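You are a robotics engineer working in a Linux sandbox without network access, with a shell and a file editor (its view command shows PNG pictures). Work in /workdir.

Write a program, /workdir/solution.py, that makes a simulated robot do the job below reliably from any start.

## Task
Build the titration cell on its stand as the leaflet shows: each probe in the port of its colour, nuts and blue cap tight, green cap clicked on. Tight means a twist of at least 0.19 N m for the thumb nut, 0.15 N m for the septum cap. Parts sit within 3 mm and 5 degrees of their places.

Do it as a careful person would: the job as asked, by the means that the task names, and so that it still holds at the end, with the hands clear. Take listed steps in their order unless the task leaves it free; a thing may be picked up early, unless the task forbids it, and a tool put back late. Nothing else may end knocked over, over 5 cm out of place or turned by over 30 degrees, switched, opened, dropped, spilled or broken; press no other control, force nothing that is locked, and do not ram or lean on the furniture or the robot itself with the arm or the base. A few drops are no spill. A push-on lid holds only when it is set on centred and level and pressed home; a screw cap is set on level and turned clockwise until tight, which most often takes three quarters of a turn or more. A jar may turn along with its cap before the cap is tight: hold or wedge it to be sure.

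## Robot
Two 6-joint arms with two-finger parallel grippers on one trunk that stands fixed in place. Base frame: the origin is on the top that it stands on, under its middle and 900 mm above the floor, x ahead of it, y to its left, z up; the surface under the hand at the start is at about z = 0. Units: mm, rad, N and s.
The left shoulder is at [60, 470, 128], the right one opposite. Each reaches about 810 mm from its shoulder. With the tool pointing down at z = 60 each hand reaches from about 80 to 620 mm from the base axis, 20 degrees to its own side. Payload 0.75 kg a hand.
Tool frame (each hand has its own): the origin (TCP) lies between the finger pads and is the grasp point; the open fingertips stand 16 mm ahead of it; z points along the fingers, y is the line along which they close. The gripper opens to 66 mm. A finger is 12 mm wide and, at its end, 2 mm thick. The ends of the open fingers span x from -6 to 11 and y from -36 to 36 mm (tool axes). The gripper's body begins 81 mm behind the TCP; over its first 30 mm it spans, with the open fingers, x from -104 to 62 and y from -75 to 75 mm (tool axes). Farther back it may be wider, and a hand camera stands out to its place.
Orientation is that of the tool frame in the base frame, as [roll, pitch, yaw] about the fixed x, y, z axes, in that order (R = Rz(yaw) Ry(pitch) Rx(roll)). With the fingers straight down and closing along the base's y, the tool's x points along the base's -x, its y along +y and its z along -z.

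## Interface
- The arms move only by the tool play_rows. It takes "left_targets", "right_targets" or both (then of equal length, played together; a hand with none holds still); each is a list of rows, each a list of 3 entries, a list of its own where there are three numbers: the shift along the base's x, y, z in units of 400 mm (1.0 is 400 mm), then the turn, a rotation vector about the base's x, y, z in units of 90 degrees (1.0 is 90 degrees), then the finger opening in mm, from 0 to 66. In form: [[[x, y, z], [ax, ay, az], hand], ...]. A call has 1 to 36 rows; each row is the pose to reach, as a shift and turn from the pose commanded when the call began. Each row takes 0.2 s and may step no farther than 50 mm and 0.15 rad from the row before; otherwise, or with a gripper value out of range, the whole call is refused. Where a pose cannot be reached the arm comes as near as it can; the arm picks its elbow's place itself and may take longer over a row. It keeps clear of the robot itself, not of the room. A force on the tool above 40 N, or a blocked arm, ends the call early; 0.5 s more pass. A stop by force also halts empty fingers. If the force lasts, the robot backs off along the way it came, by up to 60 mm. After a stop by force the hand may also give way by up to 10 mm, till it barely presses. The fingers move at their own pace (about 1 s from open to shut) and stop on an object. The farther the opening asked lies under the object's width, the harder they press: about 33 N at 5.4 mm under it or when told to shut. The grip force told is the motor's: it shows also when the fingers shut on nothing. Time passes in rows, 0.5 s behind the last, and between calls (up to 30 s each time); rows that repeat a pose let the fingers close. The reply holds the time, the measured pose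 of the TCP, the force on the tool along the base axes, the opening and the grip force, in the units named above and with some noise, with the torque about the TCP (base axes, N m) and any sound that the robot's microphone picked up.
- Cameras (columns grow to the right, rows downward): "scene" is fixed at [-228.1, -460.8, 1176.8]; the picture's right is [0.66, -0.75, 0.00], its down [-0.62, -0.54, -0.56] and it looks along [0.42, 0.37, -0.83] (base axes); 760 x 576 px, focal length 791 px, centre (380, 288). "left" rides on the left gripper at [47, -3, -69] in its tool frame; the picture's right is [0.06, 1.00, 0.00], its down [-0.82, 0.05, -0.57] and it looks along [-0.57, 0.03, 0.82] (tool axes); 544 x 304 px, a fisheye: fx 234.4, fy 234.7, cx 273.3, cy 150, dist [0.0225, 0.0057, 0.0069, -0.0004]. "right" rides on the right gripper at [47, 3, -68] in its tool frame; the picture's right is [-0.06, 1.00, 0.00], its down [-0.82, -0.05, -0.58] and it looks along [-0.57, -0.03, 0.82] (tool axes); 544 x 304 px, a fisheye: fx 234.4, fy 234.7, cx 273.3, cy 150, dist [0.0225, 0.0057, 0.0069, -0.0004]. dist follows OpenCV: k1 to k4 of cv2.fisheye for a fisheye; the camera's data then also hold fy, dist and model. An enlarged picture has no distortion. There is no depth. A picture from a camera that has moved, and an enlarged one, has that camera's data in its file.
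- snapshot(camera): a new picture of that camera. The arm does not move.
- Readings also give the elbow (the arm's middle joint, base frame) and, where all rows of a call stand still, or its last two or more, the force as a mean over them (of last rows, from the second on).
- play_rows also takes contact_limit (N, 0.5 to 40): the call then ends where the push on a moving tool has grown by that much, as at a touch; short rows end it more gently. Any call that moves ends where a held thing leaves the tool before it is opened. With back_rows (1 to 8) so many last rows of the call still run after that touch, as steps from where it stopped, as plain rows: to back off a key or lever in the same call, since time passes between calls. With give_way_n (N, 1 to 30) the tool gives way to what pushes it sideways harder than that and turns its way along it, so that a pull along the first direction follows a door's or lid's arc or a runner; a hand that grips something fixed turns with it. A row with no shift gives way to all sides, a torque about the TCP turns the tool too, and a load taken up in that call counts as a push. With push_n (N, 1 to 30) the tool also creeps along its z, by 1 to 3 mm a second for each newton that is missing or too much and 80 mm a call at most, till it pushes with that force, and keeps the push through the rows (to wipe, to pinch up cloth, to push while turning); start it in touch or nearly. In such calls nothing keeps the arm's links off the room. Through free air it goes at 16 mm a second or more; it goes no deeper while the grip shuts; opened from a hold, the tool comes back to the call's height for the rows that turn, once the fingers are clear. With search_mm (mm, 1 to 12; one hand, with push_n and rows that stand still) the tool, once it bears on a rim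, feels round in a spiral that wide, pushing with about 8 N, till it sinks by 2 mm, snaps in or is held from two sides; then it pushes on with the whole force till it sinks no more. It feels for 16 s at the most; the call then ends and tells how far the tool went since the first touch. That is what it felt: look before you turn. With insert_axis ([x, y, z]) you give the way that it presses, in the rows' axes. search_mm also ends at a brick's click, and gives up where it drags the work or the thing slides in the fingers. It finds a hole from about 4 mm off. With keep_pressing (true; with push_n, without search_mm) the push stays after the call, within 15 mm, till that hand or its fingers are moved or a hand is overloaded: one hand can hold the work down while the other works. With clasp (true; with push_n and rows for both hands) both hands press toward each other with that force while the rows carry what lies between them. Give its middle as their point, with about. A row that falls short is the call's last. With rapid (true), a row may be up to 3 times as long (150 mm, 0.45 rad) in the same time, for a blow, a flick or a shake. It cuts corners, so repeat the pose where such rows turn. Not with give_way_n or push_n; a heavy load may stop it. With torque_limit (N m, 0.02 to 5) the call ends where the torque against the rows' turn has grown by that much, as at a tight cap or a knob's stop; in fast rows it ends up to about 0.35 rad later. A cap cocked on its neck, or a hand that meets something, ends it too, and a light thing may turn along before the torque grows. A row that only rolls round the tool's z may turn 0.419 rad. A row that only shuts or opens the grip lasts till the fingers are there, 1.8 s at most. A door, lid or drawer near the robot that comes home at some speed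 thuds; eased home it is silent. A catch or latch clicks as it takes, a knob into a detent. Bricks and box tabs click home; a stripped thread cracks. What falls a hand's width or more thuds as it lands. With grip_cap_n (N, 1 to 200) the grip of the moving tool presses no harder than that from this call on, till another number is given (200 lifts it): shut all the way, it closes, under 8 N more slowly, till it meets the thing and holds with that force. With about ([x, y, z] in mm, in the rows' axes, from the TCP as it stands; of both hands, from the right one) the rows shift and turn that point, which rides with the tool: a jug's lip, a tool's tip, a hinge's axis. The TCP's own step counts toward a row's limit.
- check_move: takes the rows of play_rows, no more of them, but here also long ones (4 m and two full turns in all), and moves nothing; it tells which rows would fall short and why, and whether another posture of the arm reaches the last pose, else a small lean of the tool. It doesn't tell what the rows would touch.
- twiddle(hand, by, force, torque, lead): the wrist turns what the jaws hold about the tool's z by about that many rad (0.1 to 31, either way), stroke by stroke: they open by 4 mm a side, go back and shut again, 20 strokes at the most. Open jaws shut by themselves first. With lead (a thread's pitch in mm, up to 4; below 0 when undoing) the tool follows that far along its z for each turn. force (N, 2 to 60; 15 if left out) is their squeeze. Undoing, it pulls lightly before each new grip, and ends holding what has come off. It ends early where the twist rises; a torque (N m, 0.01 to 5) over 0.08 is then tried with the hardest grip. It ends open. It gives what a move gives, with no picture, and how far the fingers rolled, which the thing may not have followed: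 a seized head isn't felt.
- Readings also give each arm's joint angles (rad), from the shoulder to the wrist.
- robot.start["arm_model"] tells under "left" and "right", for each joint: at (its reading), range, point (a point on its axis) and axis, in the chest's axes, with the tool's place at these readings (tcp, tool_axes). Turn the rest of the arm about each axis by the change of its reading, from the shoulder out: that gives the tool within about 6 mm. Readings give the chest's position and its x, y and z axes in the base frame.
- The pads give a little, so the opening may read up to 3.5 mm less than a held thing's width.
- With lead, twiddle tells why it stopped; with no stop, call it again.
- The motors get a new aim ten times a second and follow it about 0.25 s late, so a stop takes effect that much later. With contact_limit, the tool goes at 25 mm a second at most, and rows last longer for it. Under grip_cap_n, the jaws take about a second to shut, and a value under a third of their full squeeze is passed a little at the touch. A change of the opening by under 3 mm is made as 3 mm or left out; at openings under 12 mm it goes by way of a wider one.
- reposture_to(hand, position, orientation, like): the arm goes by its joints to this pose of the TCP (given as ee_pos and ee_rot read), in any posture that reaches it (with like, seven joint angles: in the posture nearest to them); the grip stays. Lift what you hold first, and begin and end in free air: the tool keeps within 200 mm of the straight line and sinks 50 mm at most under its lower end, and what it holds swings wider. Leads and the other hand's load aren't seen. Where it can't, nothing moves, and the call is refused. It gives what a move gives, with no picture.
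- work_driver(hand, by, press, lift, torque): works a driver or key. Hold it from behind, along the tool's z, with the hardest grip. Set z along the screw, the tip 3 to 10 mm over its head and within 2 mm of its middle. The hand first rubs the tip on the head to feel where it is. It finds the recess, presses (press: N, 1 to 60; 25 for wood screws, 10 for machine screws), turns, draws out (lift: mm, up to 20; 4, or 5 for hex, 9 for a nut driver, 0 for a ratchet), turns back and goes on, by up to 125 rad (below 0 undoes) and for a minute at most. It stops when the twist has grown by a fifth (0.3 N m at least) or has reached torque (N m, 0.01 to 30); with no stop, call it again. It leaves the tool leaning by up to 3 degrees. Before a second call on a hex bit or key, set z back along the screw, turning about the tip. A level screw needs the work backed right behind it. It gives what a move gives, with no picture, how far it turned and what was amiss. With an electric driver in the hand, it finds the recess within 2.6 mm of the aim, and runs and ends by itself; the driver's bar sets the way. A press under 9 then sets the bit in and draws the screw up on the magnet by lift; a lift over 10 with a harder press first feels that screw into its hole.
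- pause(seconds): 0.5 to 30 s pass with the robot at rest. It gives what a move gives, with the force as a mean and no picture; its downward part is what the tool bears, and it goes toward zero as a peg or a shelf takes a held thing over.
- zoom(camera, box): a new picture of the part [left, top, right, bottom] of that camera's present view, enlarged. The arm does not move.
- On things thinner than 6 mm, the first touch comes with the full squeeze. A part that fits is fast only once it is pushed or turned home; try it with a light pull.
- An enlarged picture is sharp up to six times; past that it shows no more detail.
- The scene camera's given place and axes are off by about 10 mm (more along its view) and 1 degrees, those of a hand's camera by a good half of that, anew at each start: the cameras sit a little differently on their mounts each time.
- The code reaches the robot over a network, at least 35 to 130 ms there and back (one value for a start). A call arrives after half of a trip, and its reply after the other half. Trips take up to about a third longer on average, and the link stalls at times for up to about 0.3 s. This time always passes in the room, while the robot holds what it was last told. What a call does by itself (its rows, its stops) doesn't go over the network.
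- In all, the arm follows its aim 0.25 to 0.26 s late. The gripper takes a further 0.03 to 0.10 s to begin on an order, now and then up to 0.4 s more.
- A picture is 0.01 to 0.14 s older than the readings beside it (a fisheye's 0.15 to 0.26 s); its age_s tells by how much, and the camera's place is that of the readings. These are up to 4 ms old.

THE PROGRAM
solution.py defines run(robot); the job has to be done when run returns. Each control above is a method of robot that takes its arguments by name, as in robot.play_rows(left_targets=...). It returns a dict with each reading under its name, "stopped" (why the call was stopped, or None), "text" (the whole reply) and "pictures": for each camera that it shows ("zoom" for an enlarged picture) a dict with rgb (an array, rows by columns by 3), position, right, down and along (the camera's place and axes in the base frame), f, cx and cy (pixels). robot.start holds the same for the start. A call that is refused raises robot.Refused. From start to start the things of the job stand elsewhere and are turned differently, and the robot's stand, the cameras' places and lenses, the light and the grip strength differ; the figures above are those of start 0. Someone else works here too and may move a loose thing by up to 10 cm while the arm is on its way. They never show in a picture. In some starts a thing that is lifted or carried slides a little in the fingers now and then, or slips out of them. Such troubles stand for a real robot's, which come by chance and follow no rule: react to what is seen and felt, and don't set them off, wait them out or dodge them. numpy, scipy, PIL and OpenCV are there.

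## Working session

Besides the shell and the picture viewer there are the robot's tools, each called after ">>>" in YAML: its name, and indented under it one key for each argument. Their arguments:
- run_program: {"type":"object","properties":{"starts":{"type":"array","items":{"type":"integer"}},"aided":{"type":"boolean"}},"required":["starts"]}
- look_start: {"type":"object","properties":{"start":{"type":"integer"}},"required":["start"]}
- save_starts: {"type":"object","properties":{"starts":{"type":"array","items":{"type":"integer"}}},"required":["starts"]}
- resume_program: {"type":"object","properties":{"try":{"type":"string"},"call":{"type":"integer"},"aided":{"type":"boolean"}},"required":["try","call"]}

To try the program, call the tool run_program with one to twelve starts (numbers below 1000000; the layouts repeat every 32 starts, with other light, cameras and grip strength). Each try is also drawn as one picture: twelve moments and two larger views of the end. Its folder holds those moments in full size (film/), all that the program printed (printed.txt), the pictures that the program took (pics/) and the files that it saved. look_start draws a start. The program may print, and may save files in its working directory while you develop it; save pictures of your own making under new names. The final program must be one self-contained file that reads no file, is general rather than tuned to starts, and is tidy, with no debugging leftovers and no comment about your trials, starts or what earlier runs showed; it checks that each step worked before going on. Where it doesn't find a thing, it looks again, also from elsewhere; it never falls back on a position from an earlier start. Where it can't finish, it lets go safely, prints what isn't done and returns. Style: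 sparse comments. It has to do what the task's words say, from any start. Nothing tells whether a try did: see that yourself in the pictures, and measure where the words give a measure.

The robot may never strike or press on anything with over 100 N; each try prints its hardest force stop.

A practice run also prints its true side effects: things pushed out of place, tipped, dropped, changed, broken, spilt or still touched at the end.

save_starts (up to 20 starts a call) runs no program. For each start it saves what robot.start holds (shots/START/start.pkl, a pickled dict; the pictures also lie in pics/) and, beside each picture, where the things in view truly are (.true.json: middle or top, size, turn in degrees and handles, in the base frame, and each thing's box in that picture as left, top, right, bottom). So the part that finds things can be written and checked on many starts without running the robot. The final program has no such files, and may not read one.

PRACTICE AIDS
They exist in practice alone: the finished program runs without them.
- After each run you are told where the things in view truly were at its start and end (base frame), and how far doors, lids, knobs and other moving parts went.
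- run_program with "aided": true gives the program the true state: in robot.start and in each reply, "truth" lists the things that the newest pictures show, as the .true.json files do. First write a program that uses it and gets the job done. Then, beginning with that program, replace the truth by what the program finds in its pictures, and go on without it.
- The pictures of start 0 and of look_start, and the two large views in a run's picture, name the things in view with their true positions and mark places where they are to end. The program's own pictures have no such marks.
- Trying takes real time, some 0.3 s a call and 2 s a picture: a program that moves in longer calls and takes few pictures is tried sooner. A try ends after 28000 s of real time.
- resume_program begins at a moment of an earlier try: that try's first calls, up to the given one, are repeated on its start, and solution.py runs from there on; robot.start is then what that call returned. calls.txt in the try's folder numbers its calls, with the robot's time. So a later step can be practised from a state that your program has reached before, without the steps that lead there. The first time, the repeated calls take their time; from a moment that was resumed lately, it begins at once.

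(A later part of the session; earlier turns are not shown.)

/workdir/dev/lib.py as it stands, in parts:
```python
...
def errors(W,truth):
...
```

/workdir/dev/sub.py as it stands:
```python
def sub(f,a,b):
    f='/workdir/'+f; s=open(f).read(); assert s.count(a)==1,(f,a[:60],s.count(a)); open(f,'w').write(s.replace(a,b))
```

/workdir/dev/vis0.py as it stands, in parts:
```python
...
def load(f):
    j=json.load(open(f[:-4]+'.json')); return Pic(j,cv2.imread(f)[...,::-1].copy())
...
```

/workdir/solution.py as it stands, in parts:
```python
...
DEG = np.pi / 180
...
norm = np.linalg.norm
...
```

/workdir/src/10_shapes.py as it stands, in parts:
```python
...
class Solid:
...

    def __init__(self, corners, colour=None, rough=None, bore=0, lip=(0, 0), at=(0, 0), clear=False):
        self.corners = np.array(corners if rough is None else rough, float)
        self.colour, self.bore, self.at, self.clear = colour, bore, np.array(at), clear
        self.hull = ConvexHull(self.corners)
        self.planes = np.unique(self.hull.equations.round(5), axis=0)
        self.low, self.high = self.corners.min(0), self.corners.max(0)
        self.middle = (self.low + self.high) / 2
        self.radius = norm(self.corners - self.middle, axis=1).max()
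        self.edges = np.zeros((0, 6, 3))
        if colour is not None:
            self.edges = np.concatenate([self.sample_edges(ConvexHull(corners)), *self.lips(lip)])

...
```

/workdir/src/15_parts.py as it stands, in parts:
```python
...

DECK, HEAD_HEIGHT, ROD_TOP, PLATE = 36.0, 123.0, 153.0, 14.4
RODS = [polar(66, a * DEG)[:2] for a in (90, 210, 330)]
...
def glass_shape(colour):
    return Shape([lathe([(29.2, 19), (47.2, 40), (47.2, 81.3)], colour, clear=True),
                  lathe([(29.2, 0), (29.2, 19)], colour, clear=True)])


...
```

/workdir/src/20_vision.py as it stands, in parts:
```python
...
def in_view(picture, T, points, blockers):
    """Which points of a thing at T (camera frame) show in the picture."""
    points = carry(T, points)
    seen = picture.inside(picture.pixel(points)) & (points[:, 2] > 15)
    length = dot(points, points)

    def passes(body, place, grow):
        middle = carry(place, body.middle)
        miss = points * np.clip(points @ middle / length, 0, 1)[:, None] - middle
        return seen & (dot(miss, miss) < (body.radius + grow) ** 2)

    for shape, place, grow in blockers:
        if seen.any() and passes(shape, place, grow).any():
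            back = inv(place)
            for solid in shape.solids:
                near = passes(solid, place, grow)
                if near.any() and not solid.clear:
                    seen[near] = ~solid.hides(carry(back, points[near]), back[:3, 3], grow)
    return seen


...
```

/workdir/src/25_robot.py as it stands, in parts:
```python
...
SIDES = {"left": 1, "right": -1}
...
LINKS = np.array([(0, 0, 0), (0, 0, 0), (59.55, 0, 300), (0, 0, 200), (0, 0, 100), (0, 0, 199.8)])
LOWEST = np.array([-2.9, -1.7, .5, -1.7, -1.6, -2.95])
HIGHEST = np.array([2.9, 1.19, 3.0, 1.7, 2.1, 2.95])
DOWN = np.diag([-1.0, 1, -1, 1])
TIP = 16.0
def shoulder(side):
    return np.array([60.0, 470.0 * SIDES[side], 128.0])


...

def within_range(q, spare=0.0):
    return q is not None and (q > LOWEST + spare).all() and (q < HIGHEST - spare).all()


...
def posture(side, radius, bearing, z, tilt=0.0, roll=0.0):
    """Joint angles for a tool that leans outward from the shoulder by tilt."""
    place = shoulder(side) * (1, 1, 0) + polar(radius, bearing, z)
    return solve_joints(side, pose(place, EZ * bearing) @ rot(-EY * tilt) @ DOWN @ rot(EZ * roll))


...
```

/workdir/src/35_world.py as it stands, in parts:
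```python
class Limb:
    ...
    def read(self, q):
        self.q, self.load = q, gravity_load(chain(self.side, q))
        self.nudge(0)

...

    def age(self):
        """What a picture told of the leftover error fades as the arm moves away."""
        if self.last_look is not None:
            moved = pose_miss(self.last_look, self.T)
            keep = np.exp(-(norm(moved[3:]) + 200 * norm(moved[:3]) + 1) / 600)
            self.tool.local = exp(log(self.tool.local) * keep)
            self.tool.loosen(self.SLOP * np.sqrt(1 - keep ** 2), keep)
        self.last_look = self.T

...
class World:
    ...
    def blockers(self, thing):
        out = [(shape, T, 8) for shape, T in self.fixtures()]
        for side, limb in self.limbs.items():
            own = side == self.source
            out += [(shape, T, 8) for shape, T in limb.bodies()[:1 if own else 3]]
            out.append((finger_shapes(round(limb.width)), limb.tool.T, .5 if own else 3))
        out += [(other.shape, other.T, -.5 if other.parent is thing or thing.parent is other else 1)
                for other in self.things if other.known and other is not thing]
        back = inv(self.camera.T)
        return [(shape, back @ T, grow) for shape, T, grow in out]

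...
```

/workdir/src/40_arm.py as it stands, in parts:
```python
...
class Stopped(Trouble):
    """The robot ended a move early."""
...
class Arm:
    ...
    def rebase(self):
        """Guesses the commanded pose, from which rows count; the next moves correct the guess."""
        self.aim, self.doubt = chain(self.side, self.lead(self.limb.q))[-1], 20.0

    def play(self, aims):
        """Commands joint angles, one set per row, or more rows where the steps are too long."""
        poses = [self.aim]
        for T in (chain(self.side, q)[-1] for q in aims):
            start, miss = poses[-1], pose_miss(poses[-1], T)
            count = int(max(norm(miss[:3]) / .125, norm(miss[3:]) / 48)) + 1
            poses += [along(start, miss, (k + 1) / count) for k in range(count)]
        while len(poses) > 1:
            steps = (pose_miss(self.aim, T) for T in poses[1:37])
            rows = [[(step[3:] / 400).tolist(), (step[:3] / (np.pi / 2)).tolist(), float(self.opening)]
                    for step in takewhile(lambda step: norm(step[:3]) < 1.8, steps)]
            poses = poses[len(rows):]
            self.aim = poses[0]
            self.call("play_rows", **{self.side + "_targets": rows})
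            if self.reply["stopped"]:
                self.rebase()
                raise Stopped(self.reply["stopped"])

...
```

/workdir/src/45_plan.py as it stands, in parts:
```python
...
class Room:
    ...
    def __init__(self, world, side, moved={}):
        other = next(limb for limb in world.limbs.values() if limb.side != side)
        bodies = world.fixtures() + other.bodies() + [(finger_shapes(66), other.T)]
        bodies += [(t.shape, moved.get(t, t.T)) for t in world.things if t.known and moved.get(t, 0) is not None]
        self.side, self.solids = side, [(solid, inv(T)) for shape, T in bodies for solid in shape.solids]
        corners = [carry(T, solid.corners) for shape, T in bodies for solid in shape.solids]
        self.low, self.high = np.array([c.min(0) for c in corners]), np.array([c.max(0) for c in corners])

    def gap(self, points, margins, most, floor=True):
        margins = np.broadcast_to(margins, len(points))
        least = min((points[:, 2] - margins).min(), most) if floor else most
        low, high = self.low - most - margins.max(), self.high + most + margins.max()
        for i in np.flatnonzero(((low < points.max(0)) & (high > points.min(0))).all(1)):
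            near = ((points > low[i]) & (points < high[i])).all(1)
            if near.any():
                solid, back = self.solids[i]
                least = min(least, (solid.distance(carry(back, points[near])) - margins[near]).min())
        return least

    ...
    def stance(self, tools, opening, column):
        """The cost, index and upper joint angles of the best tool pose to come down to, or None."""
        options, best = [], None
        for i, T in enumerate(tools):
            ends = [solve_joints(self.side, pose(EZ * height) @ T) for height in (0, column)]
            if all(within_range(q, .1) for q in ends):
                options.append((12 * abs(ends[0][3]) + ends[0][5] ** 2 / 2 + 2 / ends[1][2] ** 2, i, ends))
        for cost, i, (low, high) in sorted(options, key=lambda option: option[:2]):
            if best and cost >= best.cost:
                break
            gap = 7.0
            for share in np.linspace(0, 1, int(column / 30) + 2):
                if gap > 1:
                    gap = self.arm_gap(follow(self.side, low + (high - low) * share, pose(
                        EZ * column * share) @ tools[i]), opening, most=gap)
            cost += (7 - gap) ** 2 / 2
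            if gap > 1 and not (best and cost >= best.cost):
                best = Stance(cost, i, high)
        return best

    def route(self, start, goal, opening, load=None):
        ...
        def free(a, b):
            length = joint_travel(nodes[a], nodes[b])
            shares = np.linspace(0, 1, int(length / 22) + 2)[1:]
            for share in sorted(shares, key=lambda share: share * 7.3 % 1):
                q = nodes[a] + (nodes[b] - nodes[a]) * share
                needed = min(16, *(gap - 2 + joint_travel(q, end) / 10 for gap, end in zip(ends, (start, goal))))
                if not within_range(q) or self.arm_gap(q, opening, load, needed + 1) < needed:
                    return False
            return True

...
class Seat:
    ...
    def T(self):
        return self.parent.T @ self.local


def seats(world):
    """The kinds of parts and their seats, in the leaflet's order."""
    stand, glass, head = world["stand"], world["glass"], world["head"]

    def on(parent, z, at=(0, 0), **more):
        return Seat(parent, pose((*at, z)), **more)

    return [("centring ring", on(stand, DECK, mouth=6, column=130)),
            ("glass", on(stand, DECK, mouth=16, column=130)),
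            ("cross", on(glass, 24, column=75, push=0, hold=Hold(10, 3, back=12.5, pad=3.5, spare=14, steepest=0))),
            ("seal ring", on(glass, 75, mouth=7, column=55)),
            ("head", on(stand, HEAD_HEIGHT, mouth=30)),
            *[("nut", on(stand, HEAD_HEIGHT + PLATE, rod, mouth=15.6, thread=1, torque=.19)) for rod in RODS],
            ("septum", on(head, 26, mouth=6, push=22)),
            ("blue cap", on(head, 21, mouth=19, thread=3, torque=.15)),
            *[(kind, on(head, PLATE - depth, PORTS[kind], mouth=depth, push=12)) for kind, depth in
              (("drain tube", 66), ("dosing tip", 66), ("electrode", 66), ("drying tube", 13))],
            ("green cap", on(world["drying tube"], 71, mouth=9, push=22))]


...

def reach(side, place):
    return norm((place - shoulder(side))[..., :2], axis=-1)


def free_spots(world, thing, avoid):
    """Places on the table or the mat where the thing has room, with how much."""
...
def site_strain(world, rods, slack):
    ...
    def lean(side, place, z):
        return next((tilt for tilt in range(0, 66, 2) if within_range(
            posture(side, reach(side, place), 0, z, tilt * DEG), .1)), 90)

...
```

View /workdir/tmp/a.png

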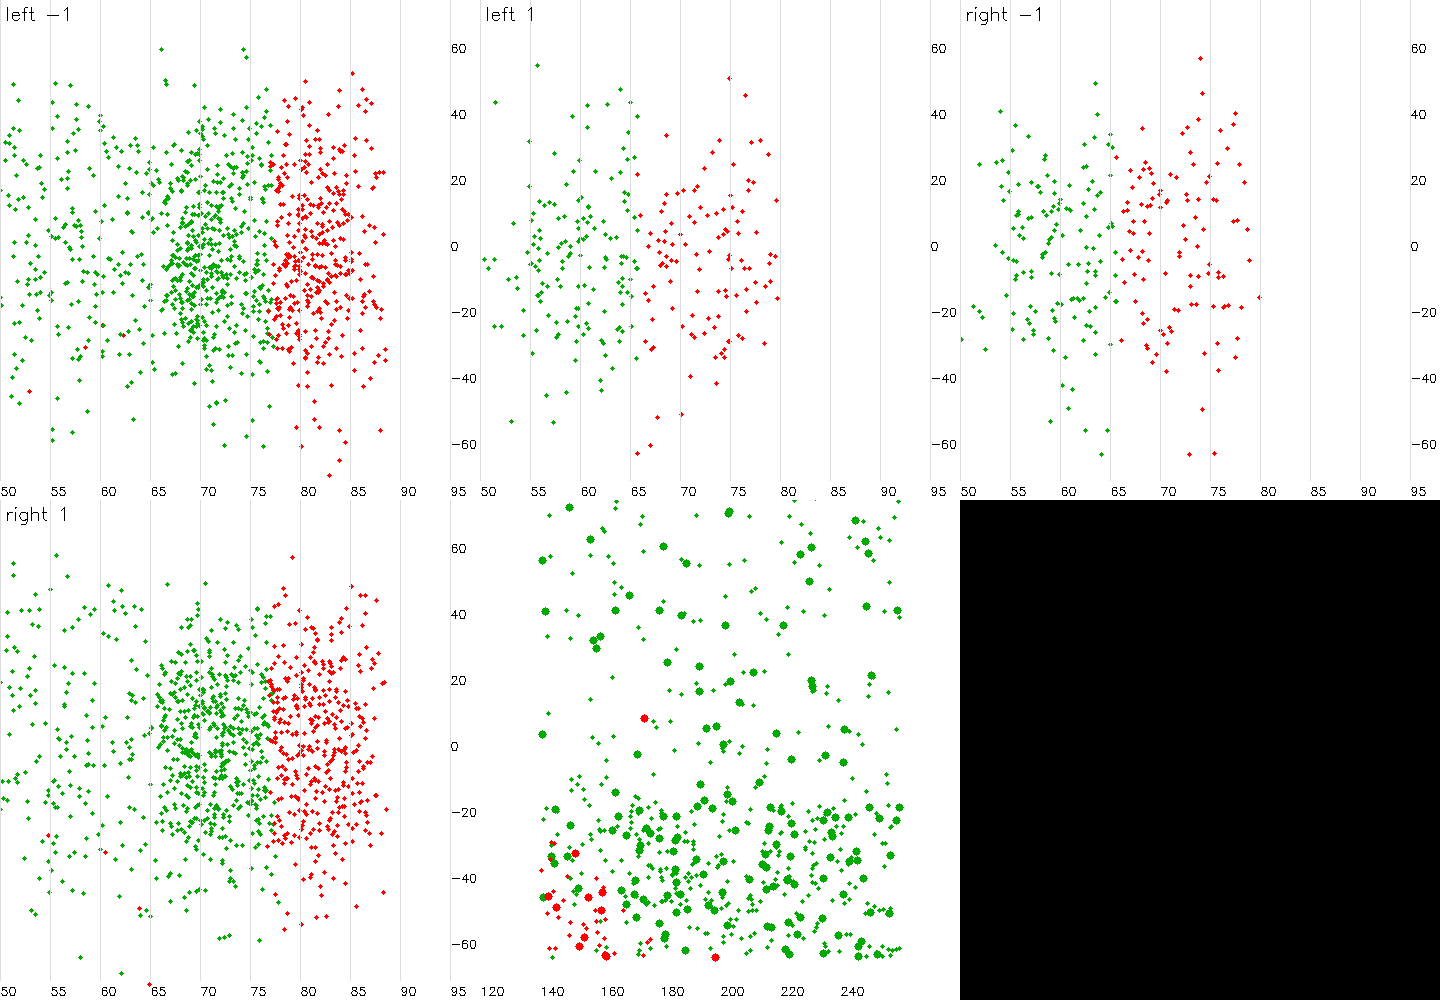

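```bash
cd /workdir; python - <<'E'
import sys; sys.path.insert(0,'dev')
from sub import sub
sub('src/25_robot.py','''LOWEST = np.array([-2.9, -1.7, .5, -1.7, -1.6, -2.95])
HIGHEST = np.array([2.9, 1.19, 3.0, 1.7, 2.1, 2.95])
''','''# The joints' range for the left arm; the robot's body limits the first.
LOWEST = np.array([-1.335, -1.7, .5, -1.7, -1.6, -2.95])
HIGHEST = np.array([1.13, 1.19, 3.0, 1.7, 2.1, 2.95])
SPARE = np.array([.02, .1, .1, .1, .1, .15])
''')
sub('src/25_robot.py','''def within_range(q, spare=0.0):
    return q is not None and (q > LOWEST + spare).all() and (q < HIGHEST - spare).all()
''','''def reach(side, place):
    return norm((place - shoulder(side))[..., :2], axis=-1)
''')
sub('src/45_plan.py','''def reach(side, place):
    return norm((place - shoulder(side))[..., :2], axis=-1)


''','')
sub('src/35_world.py','''    def age(self):''','''    def allows(self, angles, spare=SPARE):
        if angles is None:
            return False
        q = (angles - self.errors[:6]) * (SIDES[self.side], 1, 1, 1, 1, 1)
        return (q > LOWEST + spare).all() and (q < HIGHEST - spare).all()

    def age(self):''')
sub('src/45_plan.py','''        self.side, self.solids = side, [(solid''','''        self.side, self.limb = side, world.limbs[side]
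        self.solids = [(solid''')
sub('src/45_plan.py','if all(within_range(q, .1) for q in ends):','if reach(self.side, T[:3, 3]) > 185 and all(map(self.limb.allows, ends)):')
sub('src/45_plan.py','if not within_range(q) or','if not self.limb.allows(q, 0) or')
sub('src/45_plan.py','''if within_range(
            posture(side, reach(side, place), 0, z, tilt * DEG), .1)), 90)''','''if world.limbs[side].allows(
            posture(side, reach(side, place), 0, z, tilt * DEG))), 90)''')
sub('src/15_parts.py','DECK, HEAD_HEIGHT, ROD_TOP, PLATE = 36.0, 123.0,','DECK, HEAD_HEIGHT, ROD_TOP, PLATE = 36.0, 125.0,')
sub('src/45_plan.py','("centring ring", on(stand, DECK, mouth=6, column=130))','("centring ring", on(stand, DECK + 2, mouth=5, column=130))')
sub('src/45_plan.py','("glass", on(stand, DECK, mouth=16, column=130))','("glass", on(stand, DECK + 2, mouth=16, column=130))')
sub('src/45_plan.py','on(stand, HEAD_HEIGHT, mouth=30)','on(stand, HEAD_HEIGHT, mouth=28)')
sub('src/45_plan.py','mouth=15.6','mouth=13.6')
sub('src/40_arm.py','''            if self.reply["stopped"]:
                self.rebase()
                raise Stopped(self.reply["stopped"])''','''            if self.reply["stopped"] or "out of reach" in self.reply["text"]:
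                self.rebase()
                raise Stopped(self.reply["stopped"] or "the arm fell short")''')
# no clear solids
import re
s=open('src/15_parts.py').read().replace(', clear=True','');open('src/15_parts.py','w').write(s)
sub('src/10_shapes.py',', at=(0, 0), clear=False):',', at=(0, 0)):')
sub('src/10_shapes.py','self.colour, self.bore, self.at, self.clear = colour, bore, np.array(at), clear','self.colour, self.bore, self.at = colour, bore, np.array(at)')
sub('src/20_vision.py','if near.any() and not solid.clear:','if near.any():')
sub('src/35_world.py','''for other in self.things if other.known and other is not thing]
        back''','''for other in self.things if other.known and other is not thing
                and (thing.kind, other.kind) != ("cross", "glass")]
        back''')
E
cat > dev/rp.py <<'E'
"""Offline replay of a run folder with its own solution.py: replay(folder, upto) -> (namespace, job)"""
import pickle,json,glob,os,sys,cv2,numpy as np,tempfile
sys.path.insert(0,'/workdir')
from mont import mont
def picture(folder,n,name=None):
    f=sorted(glob.glob('%s/pics/%03d_%s.png'%(folder,n,name or '*')))[0]; d=json.load(open(f[:-4]+'.json')); d['rgb']=cv2.imread(f)[...,::-1].copy(); return d
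E
ls runs/011_start12/pics | head -12; cat runs/011_start12/pics/001_scene.json; head -50 runs/011_start12/log.txt | grep '#' | cut -c1-150; cd runs/011_start12/ov;  python ../../../mont.py ../../../tmp/a.png 3 1 $(ls | sed -n '6,8p')
```

```text
000_left.json
000_left.png
000_right.json
000_right.png
000_scene.json
000_scene.png
009_scene.json
009_scene.png
010_zoom.json
010_zoom.png
012_zoom.json
012_zoom.png
  7    # s f716
  8    # s f1432 stan70/0 rack96/0 gree98/0 nut86/0 nut87/0 drai100/0 dosi100/0 elec94/0 dryi79/0
  9    # s f1432 stan69/0 rack96/1 cent100/0!(12) blue97/0 gree100/0 sept100/0 nut85/0 nut84/0 nut100/0 drai100/0 dosi100/0 elec95/0 dryi77/0
 10    # s f1432 stan74/0 rack93/0 head99/0 cent95/0 gree100/0 nut97/1
 11    # s f1432 stan72/0 cent97/0 cros81/9
 13    # l f260 fing83/9 stan78/0!(5) head80/9 cent81/1
 15    # l f260 fing63/2 head85/18
 17    # l f260 fing85/2 stan54/8 head81/0 seal93/10 cent91/3 gree100/1 cros74/10
 19    # l f260 fing92/1 stan61/5 rack98/8 head78/5!(14) blue96/2 gree100/0 nut64/1 nut89/0 cros62/5 drai95/0 dosi96/0 elec75/1 dryi68/0
 21    # l f260 fing74/0 stan45/7 rack97/4 blue93/0 gree100/5 sept100/2 nut78/0 nut96/0 nut96/0 drai100/1 dosi85/2 elec86/1 dryi56/0
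 23    # l f260 fing92/0 stan51/4 rack95/6 cent94/0 nut95/1 nut71/0 cros94/6!(13)
 27    # r f260 fing93/1 rack97/3 blue92/0 sept99/0 nut87/1 nut100/0
 29    # r f260 fing90/0
 31    # r f260 fing100/0 stan73/2!(6) rack93/2 blue98/0 sept100/0 nut33/0!(93) nut64/0 nut100/0 drai100/1 dosi100/0 elec96/2 dryi71/1
 33    # r f260 fing99/0 stan72/1 rack97/10 head72/1 cent95/2 gree100/2 nut32/4!(100) cros89/4 drai100/3 dosi100/2 elec87/0 dryi67/0
 35    # r f260 fing72/0 stan65/0 rack100/2 head72/2 seal100/1 cent95/5 glas51/8 gree100/0 nut37/1!(100) nut66/1 cros91/0
 37    # r f260 fing100/0 stan70/2 rack100/3 cent100/3 glas67/0 sept100/1 nut53/0!(100) nut70/1 nut98/0 dryi100/0!(9)cat: runs/011_start12/pics/001_scene.json: No such file or directory
```

View /workdir/tmp/a.png

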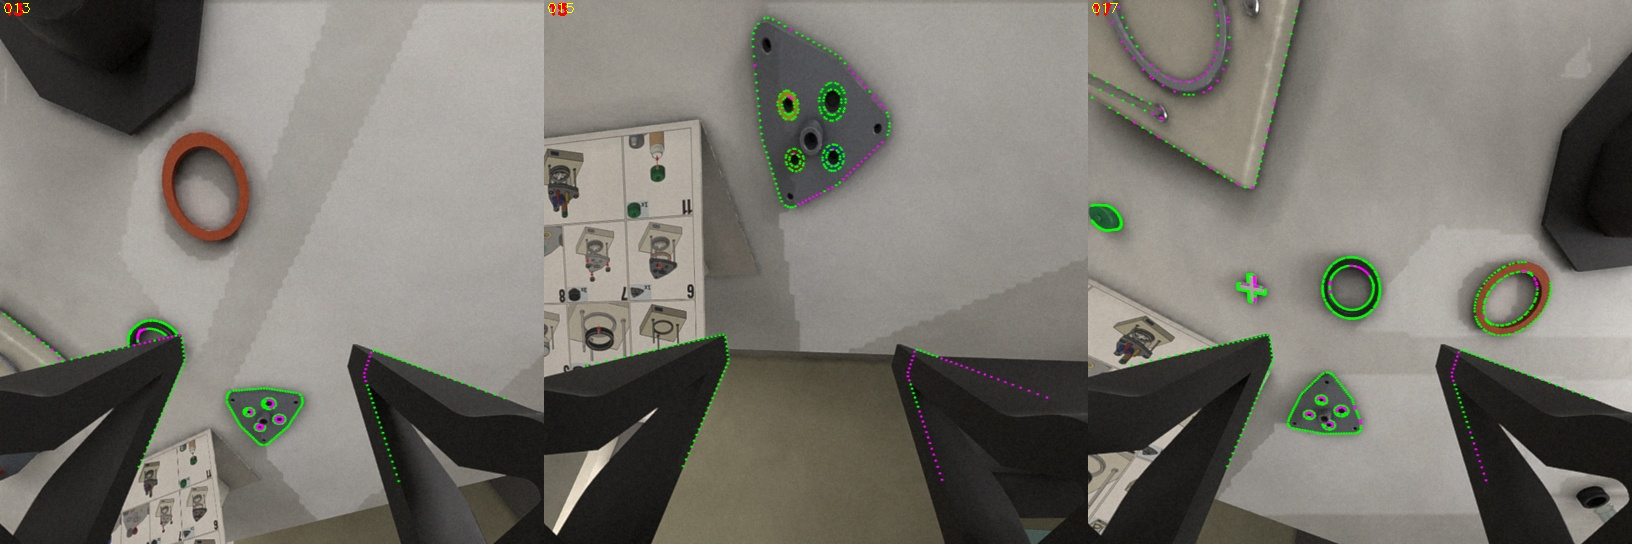

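```bash
cd /workdir && ls -la src dev && wc -l src/* && cat src/00_geom.py src/10_shapes.py src/15_parts.py
```

```text
dev:
total 178300
drwxr-xr-x 2 agent agent      4096 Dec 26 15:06 .
drwxr-xr-x 9 agent agent      4096 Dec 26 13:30 ..
-rw-r--r-- 1 agent agent      1423 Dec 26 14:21 a5.py
-rw-r--r-- 1 agent agent      1117 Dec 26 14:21 a6.py
-rw-r--r-- 1 agent agent      2069 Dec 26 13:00 base0.py
-rw-r--r-- 1 agent agent       345 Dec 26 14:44 build.py
-rw-r--r-- 1 agent agent    462598 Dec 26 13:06 c1.pkl
-rw-r--r-- 1 agent agent      4171 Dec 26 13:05 c1.py
-rw-r--r-- 1 agent agent       377 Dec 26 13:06 c2.py
-rw-r--r-- 1 agent agent    483474 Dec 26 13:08 c3.pkl
-rw-r--r-- 1 agent agent      3411 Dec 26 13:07 c3.py
-rw-r--r-- 1 agent agent      1386 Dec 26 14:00 cl.py
-rw-r--r-- 1 agent agent 180936162 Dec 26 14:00 coll.pkl
-rw-r--r-- 1 agent agent      1463 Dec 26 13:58 coll.py
-rw-r--r-- 1 agent agent      2593 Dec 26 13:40 d1.py
-rw-r--r-- 1 agent agent       592 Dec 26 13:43 d2.py
-rw-r--r-- 1 agent agent      2699 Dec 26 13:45 d3.py
-rw-r--r-- 1 agent agent      3414 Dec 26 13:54 d4.py
-rw-r--r-- 1 agent agent       360 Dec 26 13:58 d4pose.py
-rw-r--r-- 1 agent agent      3393 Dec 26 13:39 dims.py
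-rw-r--r-- 1 agent agent      1365 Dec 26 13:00 e1.py
-rw-r--r-- 1 agent agent      1973 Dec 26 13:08 e2.py
-rw-r--r-- 1 agent agent      1518 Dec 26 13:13 e3.py
-rw-r--r-- 1 agent agent      1766 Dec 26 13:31 e4.py
-rw-r--r-- 1 agent agent      1614 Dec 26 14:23 e5.py
-rw-r--r-- 1 agent agent      1291 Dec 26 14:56 e6.py
-rw-r--r-- 1 agent agent      1135 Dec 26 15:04 g1.py
-rw-r--r-- 1 agent agent      1127 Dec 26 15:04 g2.py
-rw-r--r-- 1 agent agent    405713 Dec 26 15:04 guard.pkl
-rw-r--r-- 1 agent agent       904 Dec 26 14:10 k1.py
-rw-r--r-- 1 agent agent       333 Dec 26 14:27 lay.py
-rw-r--r-- 1 agent agent      3799 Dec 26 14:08 lib.py
-rw-r--r-- 1 agent agent      5751 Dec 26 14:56 log.py
-rw-r--r-- 1 agent agent      1707 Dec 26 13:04 m0.py
-rw-r--r-- 1 agent agent      1688 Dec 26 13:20 m1.py
-rw-r--r-- 1 agent agent       397 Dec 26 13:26 m2.py
-rw-r--r-- 1 agent agent       929 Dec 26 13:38 m3.py
-rw-r--r-- 1 agent agent      2857 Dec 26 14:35 p1.py
-rw-r--r-- 1 agent agent       404 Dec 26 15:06 rp.py
-rw-r--r-- 1 agent agent      3025 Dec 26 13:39 scenecams.pkl
-rw-r--r-- 1 agent agent       133 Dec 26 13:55 sub.py
-rw-r--r-- 1 agent agent       894 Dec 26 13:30 t1.py
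-rw-r--r-- 1 agent agent      1827 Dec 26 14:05 t10.py
-rw-r--r-- 1 agent agent      1766 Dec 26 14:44 t2.py
-rw-r--r-- 1 agent agent      1818 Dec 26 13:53 t3.py
-rw-r--r-- 1 agent agent       818 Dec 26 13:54 t4.py
-rw-r--r-- 1 agent agent       646 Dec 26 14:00 t5.py
-rw-r--r-- 1 agent agent      1971 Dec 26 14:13 t6.py
-rw-r--r-- 1 agent agent       883 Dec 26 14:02 t7.py
-rw-r--r-- 1 agent agent      1301 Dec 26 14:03 t8.py
-rw-r--r-- 1 agent agent       949 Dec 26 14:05 t9.py
-rw-r--r-- 1 agent agent       952 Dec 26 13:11 v1.py
-rw-r--r-- 1 agent agent      1410 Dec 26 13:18 v2.py
-rw-r--r-- 1 agent agent      4533 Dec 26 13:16 vis0.py
-rw-r--r-- 1 agent agent     59175 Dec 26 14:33 worlds.pkl
-rw-r--r-- 1 agent agent      1097 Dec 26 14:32 worlds.py

src:
total 100
drwxr-xr-x 2 agent agent  4096 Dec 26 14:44 .
drwxr-xr-x 9 agent agent  4096 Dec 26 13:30 ..
-rw-r--r-- 1 agent agent  2091 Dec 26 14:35 00_geom.py
-rw-r--r-- 1 agent agent  7561 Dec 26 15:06 10_shapes.py
-rw-r--r-- 1 agent agent  3526 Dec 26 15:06 15_parts.py
-rw-r--r-- 1 agent agent  7924 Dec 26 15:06 20_vision.py
-rw-r--r-- 1 agent agent  5305 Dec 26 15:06 25_robot.py
-rw-r--r-- 1 agent agent  2796 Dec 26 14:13 30_belief.py
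-rw-r--r-- 1 agent agent 14353 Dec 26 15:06 35_world.py
-rw-r--r-- 1 agent agent  5265 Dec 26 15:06 40_arm.py
-rw-r--r-- 1 agent agent 15358 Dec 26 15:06 45_plan.py
-rw-r--r-- 1 agent agent 11895 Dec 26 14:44 50_job.py
-rw-r--r-- 1 agent agent   119 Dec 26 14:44 90_run.py
   98 src/00_geom.py
  150 src/10_shapes.py
   76 src/15_parts.py
  160 src/20_vision.py
  126 src/25_robot.py
   89 src/30_belief.py
  280 src/35_world.py
  109 src/40_arm.py
  291 src/45_plan.py
  264 src/50_job.py
    5 src/90_run.py
 1648 total
"""Builds the titration cell. Units: mm, rad, N. A twist is (rotation, shift)."""
from collections import namedtuple
from functools import cache
from itertools import islice, product, takewhile

import cv2
import numpy as np
from scipy.spatial import ConvexHull
from scipy.spatial.transform import Rotation

cv2.setNumThreads(1)
DEG = np.pi / 180
EX, EY, EZ = np.eye(3)
norm = np.linalg.norm


class Trouble(Exception):
    """A step did not work."""


# ---------------------------------------------------------------- geometry

def unit(v):
    return v / np.maximum(norm(v, axis=-1, keepdims=True), 1e-12)


def dot(a, b):
    return (a * b).sum(-1)


def cross(a, b):
    return a[..., [1, 2, 0]] * b[..., [2, 0, 1]] - a[..., [2, 0, 1]] * b[..., [1, 2, 0]]


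def wrap(angle):
    return (angle + np.pi) % (2 * np.pi) - np.pi


def polar(radius, angle, z=0.0):
    return np.array([radius * np.cos(angle), radius * np.sin(angle), z])


def pose(shift=(0, 0, 0), turn=None):
    T = np.eye(4)
    T[:3, 3] = shift
    if turn is not None:
        T[:3, :3] = cv2.Rodrigues(np.asarray(turn, float))[0]
    return T


def rot(turn):
    return pose(turn=turn)


def exp(twist):
    return pose(twist[3:], twist[:3])


def log(T):
    return np.concatenate([Rotation.from_matrix(T[:3, :3]).as_rotvec(), T[:3, 3]])


def inv(T):
    out = np.eye(4)
    out[:3, :3] = T[:3, :3].T
    out[:3, 3] = -T[:3, 3] @ T[:3, :3]
    return out


def carry(T, points):
    return np.asarray(points) @ T[:3, :3].T + T[:3, 3]


def adjoint(T):
    x, y, z = T[:3, 3]
    out = np.zeros((6, 6))
    out[:3, :3] = out[3:, 3:] = T[:3, :3]
    out[3:, :3] = np.array([[0, -z, y], [z, 0, -x], [-y, x, 0]]) @ T[:3, :3]
    return out


def angle_between(a, b):
    return np.arccos(np.clip(unit(a) @ unit(b), -1, 1))


def swing(a, b):
    """The shortest turn that takes direction a to direction b."""
    return unit(cross(a, b)) * angle_between(a, b)


def yaw_of(T):
    return np.arctan2(T[1, 0], T[0, 0])


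def thin(count, most):
    return np.linspace(0, count - 1, min(count, most)).round().astype(int)


# ---------------------------------------------------------------- shapes

def tint(r, g, b, enough):
    """Colour step from outside to inside of an edge, scaled so that 1 is a clear edge."""
    return np.array([r, g, b]) / enough


RED, ORANGE = tint(1, -.5, -.5, .09), tint(1, -.2, -.8, .09)
YELLOW, GREEN = tint(.55, .45, -1, .09), tint(-.8, 1, -.2, .06)
BLUE, BEIGE = tint(-.7, -.3, 1, .07), tint(.55, .45, -1, .016)
BLACK, GREY = tint(-1, -1, -1, .27), tint(-1, -1, -1, .15)
STEEL, SLATE = tint(-1, -.9, -.5, .1), tint(-1, -.8, .6, .06)
WHITE, GLASS = tint(1, 1, 1, .07), tint(-1, .85, 0, .02)


def circle(radius, z, at=(0, 0), n=48):
    a = np.arange(n) * 2 * np.pi / n
    return np.c_[at[0] + radius * np.cos(a), at[1] + radius * np.sin(a), np.full(n, float(z))]


def rim(radius, z, colour, at=(0, 0), out=(1, 0), faces=((0, 1), (0, -1))):
    """Edge samples of a circle, by default a painted one. Directions are (outward, upward)."""
    n = int(np.clip(radius * 3, 16, 96))
    radial = circle(1, 0, n=n)
    out, n1, n2 = (unit(radial * r + EZ * up) for r, up in (out, *faces))
    return np.stack([circle(radius, z, at, n), cross(EZ, radial) * 8 * radius / n, out, n1, n2,
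                     np.tile(colour, (n, 1))], 1)


class Solid:
    """A convex body, perhaps with a bore. Each edge sample holds its point, its stretch of
    the edge, the outward direction, the normals of its two faces and its colour step."""

    def __init__(self, corners, colour=None, rough=None, bore=0, lip=(0, 0), at=(0, 0)):
        self.corners = np.array(corners if rough is None else rough, float)
        self.colour, self.bore, self.at = colour, bore, np.array(at)
        self.hull = ConvexHull(self.corners)
        self.planes = np.unique(self.hull.equations.round(5), axis=0)
        self.low, self.high = self.corners.min(0), self.corners.max(0)
        self.middle = (self.low + self.high) / 2
        self.radius = norm(self.corners - self.middle, axis=1).max()
        self.edges = np.zeros((0, 6, 3))
        if colour is not None:
            self.edges = np.concatenate([self.sample_edges(ConvexHull(corners)), *self.lips(lip)])

    def sample_edges(self, hull):
        face = np.repeat(np.arange(len(hull.simplices)), 3)
        side = np.tile(np.arange(3), len(hull.simplices))
        other = hull.neighbors[face, side]
        n1, n2 = hull.equations[face, :3], hull.equations[other, :3]
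        a, b = (hull.points[hull.simplices[face, (side + k) % 3]] for k in (1, 2))
        rows = np.flatnonzero((face < other) & (dot(n1, n2) < 1 - 1e-6))
        count = np.ceil(norm(b - a, axis=1)[rows] / np.clip(self.radius / 16, 1.2, 12))
        share = np.concatenate([(np.arange(c) + .5) / c for c in count])[:, None]
        i = np.repeat(rows, count.astype(int))
        stretch = (b - a)[i] / np.repeat(count, count.astype(int))[:, None]
        return np.stack([a[i] + share * (b - a)[i], stretch, unit(n1 + n2)[i],
                         n1[i], n2[i], np.tile(self.colour, (len(i), 1))], 1)

    def lips(self, bevels):
        """The edges of the bore's bevels at its lower and upper end."""
        return [rim(self.bore + wider, z, self.colour, self.at, np.add(*faces), faces)
                for end, up, bevel in zip((self.low[2], self.high[2]), (-1, 1), bevels) if self.bore
                for wider, z, *faces in ((0, end - up * bevel, (-1, 0), (-1, up)),
                                         (bevel, end, (-1, up), (0, up)))]

    def hides(self, points, eye, grow, behind=False):
        """Which lines from the points to the eye pass through the body."""
        ray = eye - points
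        depth = points @ self.planes[:, :3].T + self.planes[:, 3] - grow
        rate = ray @ self.planes[:, :3].T
        t = -depth / np.where(abs(rate) < 1e-9, 1e-9, rate)
        enter = np.maximum(np.where(rate < 0, t, -9).max(1), np.where(behind, -9, 0))
        leave = np.minimum(np.where(rate >= 0, t, 9).min(1), 1)
        hit = enter < leave
        if self.bore:
            ends = [norm(points[:, :2] + ray[:, :2] * t[:, None] - self.at, axis=1)
                    for t in (enter, leave)]
            hit &= np.maximum(*ends) > self.bore - grow + (grow < 0) * .6
        return hit

    def distance(self, points):
        """How far the points lie outside the body (at least), below zero inside it."""
        out = (points @ self.planes[:, :3].T + self.planes[:, 3]).max(1)
        return np.maximum(out, self.bore - norm(points[:, :2] - self.at, axis=1)) if self.bore else out

    def surface(self, step):
        out = []
        for a, b, c in self.corners[self.hull.simplices]:
            n = int(max(norm(a - b), norm(b - c), norm(c - a)) / step * 1.5) + 1
            i, j = np.nonzero(np.add.outer(np.arange(n + 1), np.arange(n + 1)) <= n)
            out.append(a + np.outer(i / n, b - a) + np.outer(j / n, c - a))
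        out = np.vstack([self.corners, *out])
        if self.bore:
            out = out[norm(out[:, :2] - self.at, axis=1) > self.bore]
        return out[np.unique((out / step).round(), axis=0, return_index=True)[1]]


def lathe(profile, colour=None, at=(0, 0), **more):
    fine, rough = (np.vstack([circle(r, z, at, n) for r, z in profile])
                   for n in (48, 24 if profile[0][0] > 20 else 12))
    return Solid(fine, colour, rough, at=at, **more)


def drum(radius, z0, z1, bevel, colour=None, **more):
    return lathe([(radius - bevel, z0), (radius, z0 + bevel), (radius, z1 - bevel),
                  (radius - bevel, z1)], colour, **more)


def block(xs, ys, zs, colour=None, bevel=0.0, place=np.eye(4)):
    corners = np.array(list(product(xs, ys, zs)), float)
    inward = np.sign(corners.mean(0) - corners) * bevel
    return Solid(carry(place, np.vstack([corners + inward * (1 - e) for e in np.eye(3)])), colour)


class Shape:
    """Solids and painted edges. turn is the angle after which it looks alike (0: round)."""

    def __init__(self, solids, marks=(), turn=0.0, trim=None):
        self.solids, self.turn = solids, turn
        self.edges = np.concatenate([s.edges for s in solids] + list(marks))
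        if trim:
            self.edges = self.edges[trim(self.edges[:, 0])]
        self.corners = np.vstack([s.corners for s in solids])
        self.middle = (self.corners.min(0) + self.corners.max(0)) / 2
        self.radius = norm(self.corners - self.middle, axis=1).max()
        self.width, self.height = 2 * self.corners[:, 0].max(), self.corners[:, 2].max()

    @cache
    def surface(self, step):
        return np.vstack([solid.surface(step) for solid in self.solids])

    def distance(self, points):
        return np.min([solid.distance(points) for solid in self.solids], axis=0)

    def outline(self, eye, most):
        """Visible edge points, the normals of their planes of sight, their colour steps."""
        point, along, out, n1, n2, colour = self.edges.transpose(1, 0, 2)
        sight = unit(eye - point)
        keep = np.flatnonzero(dot(n1, sight) * dot(n2, sight) < 0)
        length = np.cumsum(norm(cross(along[keep], sight[keep]), axis=1))
        keep = keep[np.unique(np.searchsorted(length, np.linspace(0, length[-1:].sum(), most)[1:-1]))] \
            if len(keep) else keep
        for solid in self.solids:
            alike = (colour[keep] == solid.colour).all(1) & (dot(n1[keep], n2[keep]) > -.99)
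            keep = keep[~solid.hides(point[keep], eye, -.35, alike)]
        normal = unit(cross(along[keep], sight[keep]))
        return point[keep], normal * np.sign(dot(normal, out[keep]))[:, None], colour[keep]


# ---------------------------------------------------------------- the parts

DECK, HEAD_HEIGHT, ROD_TOP, PLATE = 36.0, 125.0, 153.0, 14.4
RODS = [polar(66, a * DEG)[:2] for a in (90, 210, 330)]
PORTS = {name: polar(30, a * DEG)[:2] for name, a in
         (("electrode", 45), ("drying tube", 135), ("dosing tip", 225), ("drain tube", 315))}
SLOTS = {"drain tube": (-75, 80, 8), "drying tube": (-25, 80, 61),
         "dosing tip": (25, 80, 8), "electrode": (75, 80, 8)}


def stand_shape():
    solids = [block((-80, 80), (-85, 85), (0, DECK), BEIGE, 3.8),
              lathe([(46.2, DECK), (46.2, DECK + 6)], SLATE, bore=39.2, lip=(0, 2))]
    solids += [lathe([(3, DECK), (3, ROD_TOP - 2), (1.8, ROD_TOP)], STEEL, at) for at in RODS]
    return Shape(solids, turn=2 * np.pi)


def head_shape():
    plan = np.array([carry(rot(a * DEG * EZ), [x, y, 0])[:2] for a in (0, 120, 240)
                     for x, y in ((3.2, 77.6), (-3.2, 77.6), (8.6, 74.4), (-8.6, 74.4), (0, -53))])
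    plate = Solid([(x, y, z) for x, y in plan for z in (0, PLATE)], GREY)
    marks = []
    for at, colour, inner in zip(PORTS.values(), (BLUE, GREEN, YELLOW, RED), (7.5, 8.5, 6, 6)):
        marks += [rim(inner + 4, PLATE, colour, at), rim(inner, PLATE, colour, at, (-1, 0))]
    return Shape([plate, drum(10.5, PLATE - 1, 32, .8)], marks, 2 * np.pi)


def rack_shape():
    legs = [block((x - 3.8, x + 3.8), (60.3, 99.7), (3, 60), GREY) for x in (-101, 101)]
    return Shape([block((-125, 125), (-110, 110), (0, 3), GREY),
                  block((-104.8, 104.8), (60.3, 99.7), (59, 74.5), GREY, 1), *legs], turn=2 * np.pi)


def glass_shape(colour):
    return Shape([lathe([(29.2, 19), (47.2, 40), (47.2, 81.3)], colour),
                  lathe([(29.2, 0), (29.2, 19)], colour)])


def cross_shape():
    turns = np.eye(4), rot(EZ * np.pi / 2)
    return Shape([block((-18.3, 18.3), (-4.3, 4.3), (9.5, 11.5), WHITE, .9, T) for T in turns]
                 + [block((-19, 19), (-5, 5), (0, 9), None, 1, T) for T in turns], turn=np.pi / 2)


def tube_probe(colour):
    return Shape([lathe([(7.05, 66), (7.05, 108.5), (5.55, 110)], colour), drum(2, 0, 66, .5)])


def drying_tube_shape():
    solids = [lathe([(12.1, 16.2), (12.1, 26.7)], GREEN), lathe([(12.1, 26.7), (12.1, 67)], ORANGE),
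              drum(12, 66.8, 71, .1), drum(8.7, 71, 80, .5), drum(6.5, 0, 16, .5)]
    return Shape(solids, [rim(12.1, z, colour, out=(0, 1), faces=((1, 0), (-1, 0)))
                          for z, colour in ((26.7, GREEN), (66.9, ORANGE))])


SHAPES = {
    "stand": stand_shape(),
    "rack": rack_shape(),
    "head": head_shape(),
    "seal ring": Shape([drum(50, 7, 12, .6, ORANGE, bore=39), drum(42.6, 0, 7, .6, ORANGE, bore=39)]),
    "centring ring": Shape([drum(38.8, 0, 16, 1, BLACK, bore=30.65, lip=(1.45, 1.45))]),
    "glass": glass_shape(GLASS),
    "blue cap": Shape([drum(15.65, 0, 21.2, 1, BLUE)], [rim(5.4, 21.2, BLACK)]),
    "green cap": Shape([lathe([(12, 0), (12.4, .5), (12.4, 13.3), (10.6, 15.1)], GREEN),
                        drum(3, 15, 19, .8, GREEN)]),
    "septum": Shape([drum(9.7, 6.1, 14, .7, RED), drum(6.1, 0, 6.1, 1.1, RED)]),
    "nut": Shape([drum(13.2, 6, 17, .85, BLACK), drum(7, 0, 6, .3)], [rim(3.3, 17, BLACK)]),
    "cross": cross_shape(),
    "drain tube": tube_probe(RED),
    "dosing tip": tube_probe(YELLOW),
    "electrode": Shape([lathe([(8, 66), (8, 107), (6.9, 108.1)], BLUE), drum(4.8, 108, 118, .8),
                        drum(5, 0, 66, .5)]),
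    "drying tube": drying_tube_shape(),
}
```

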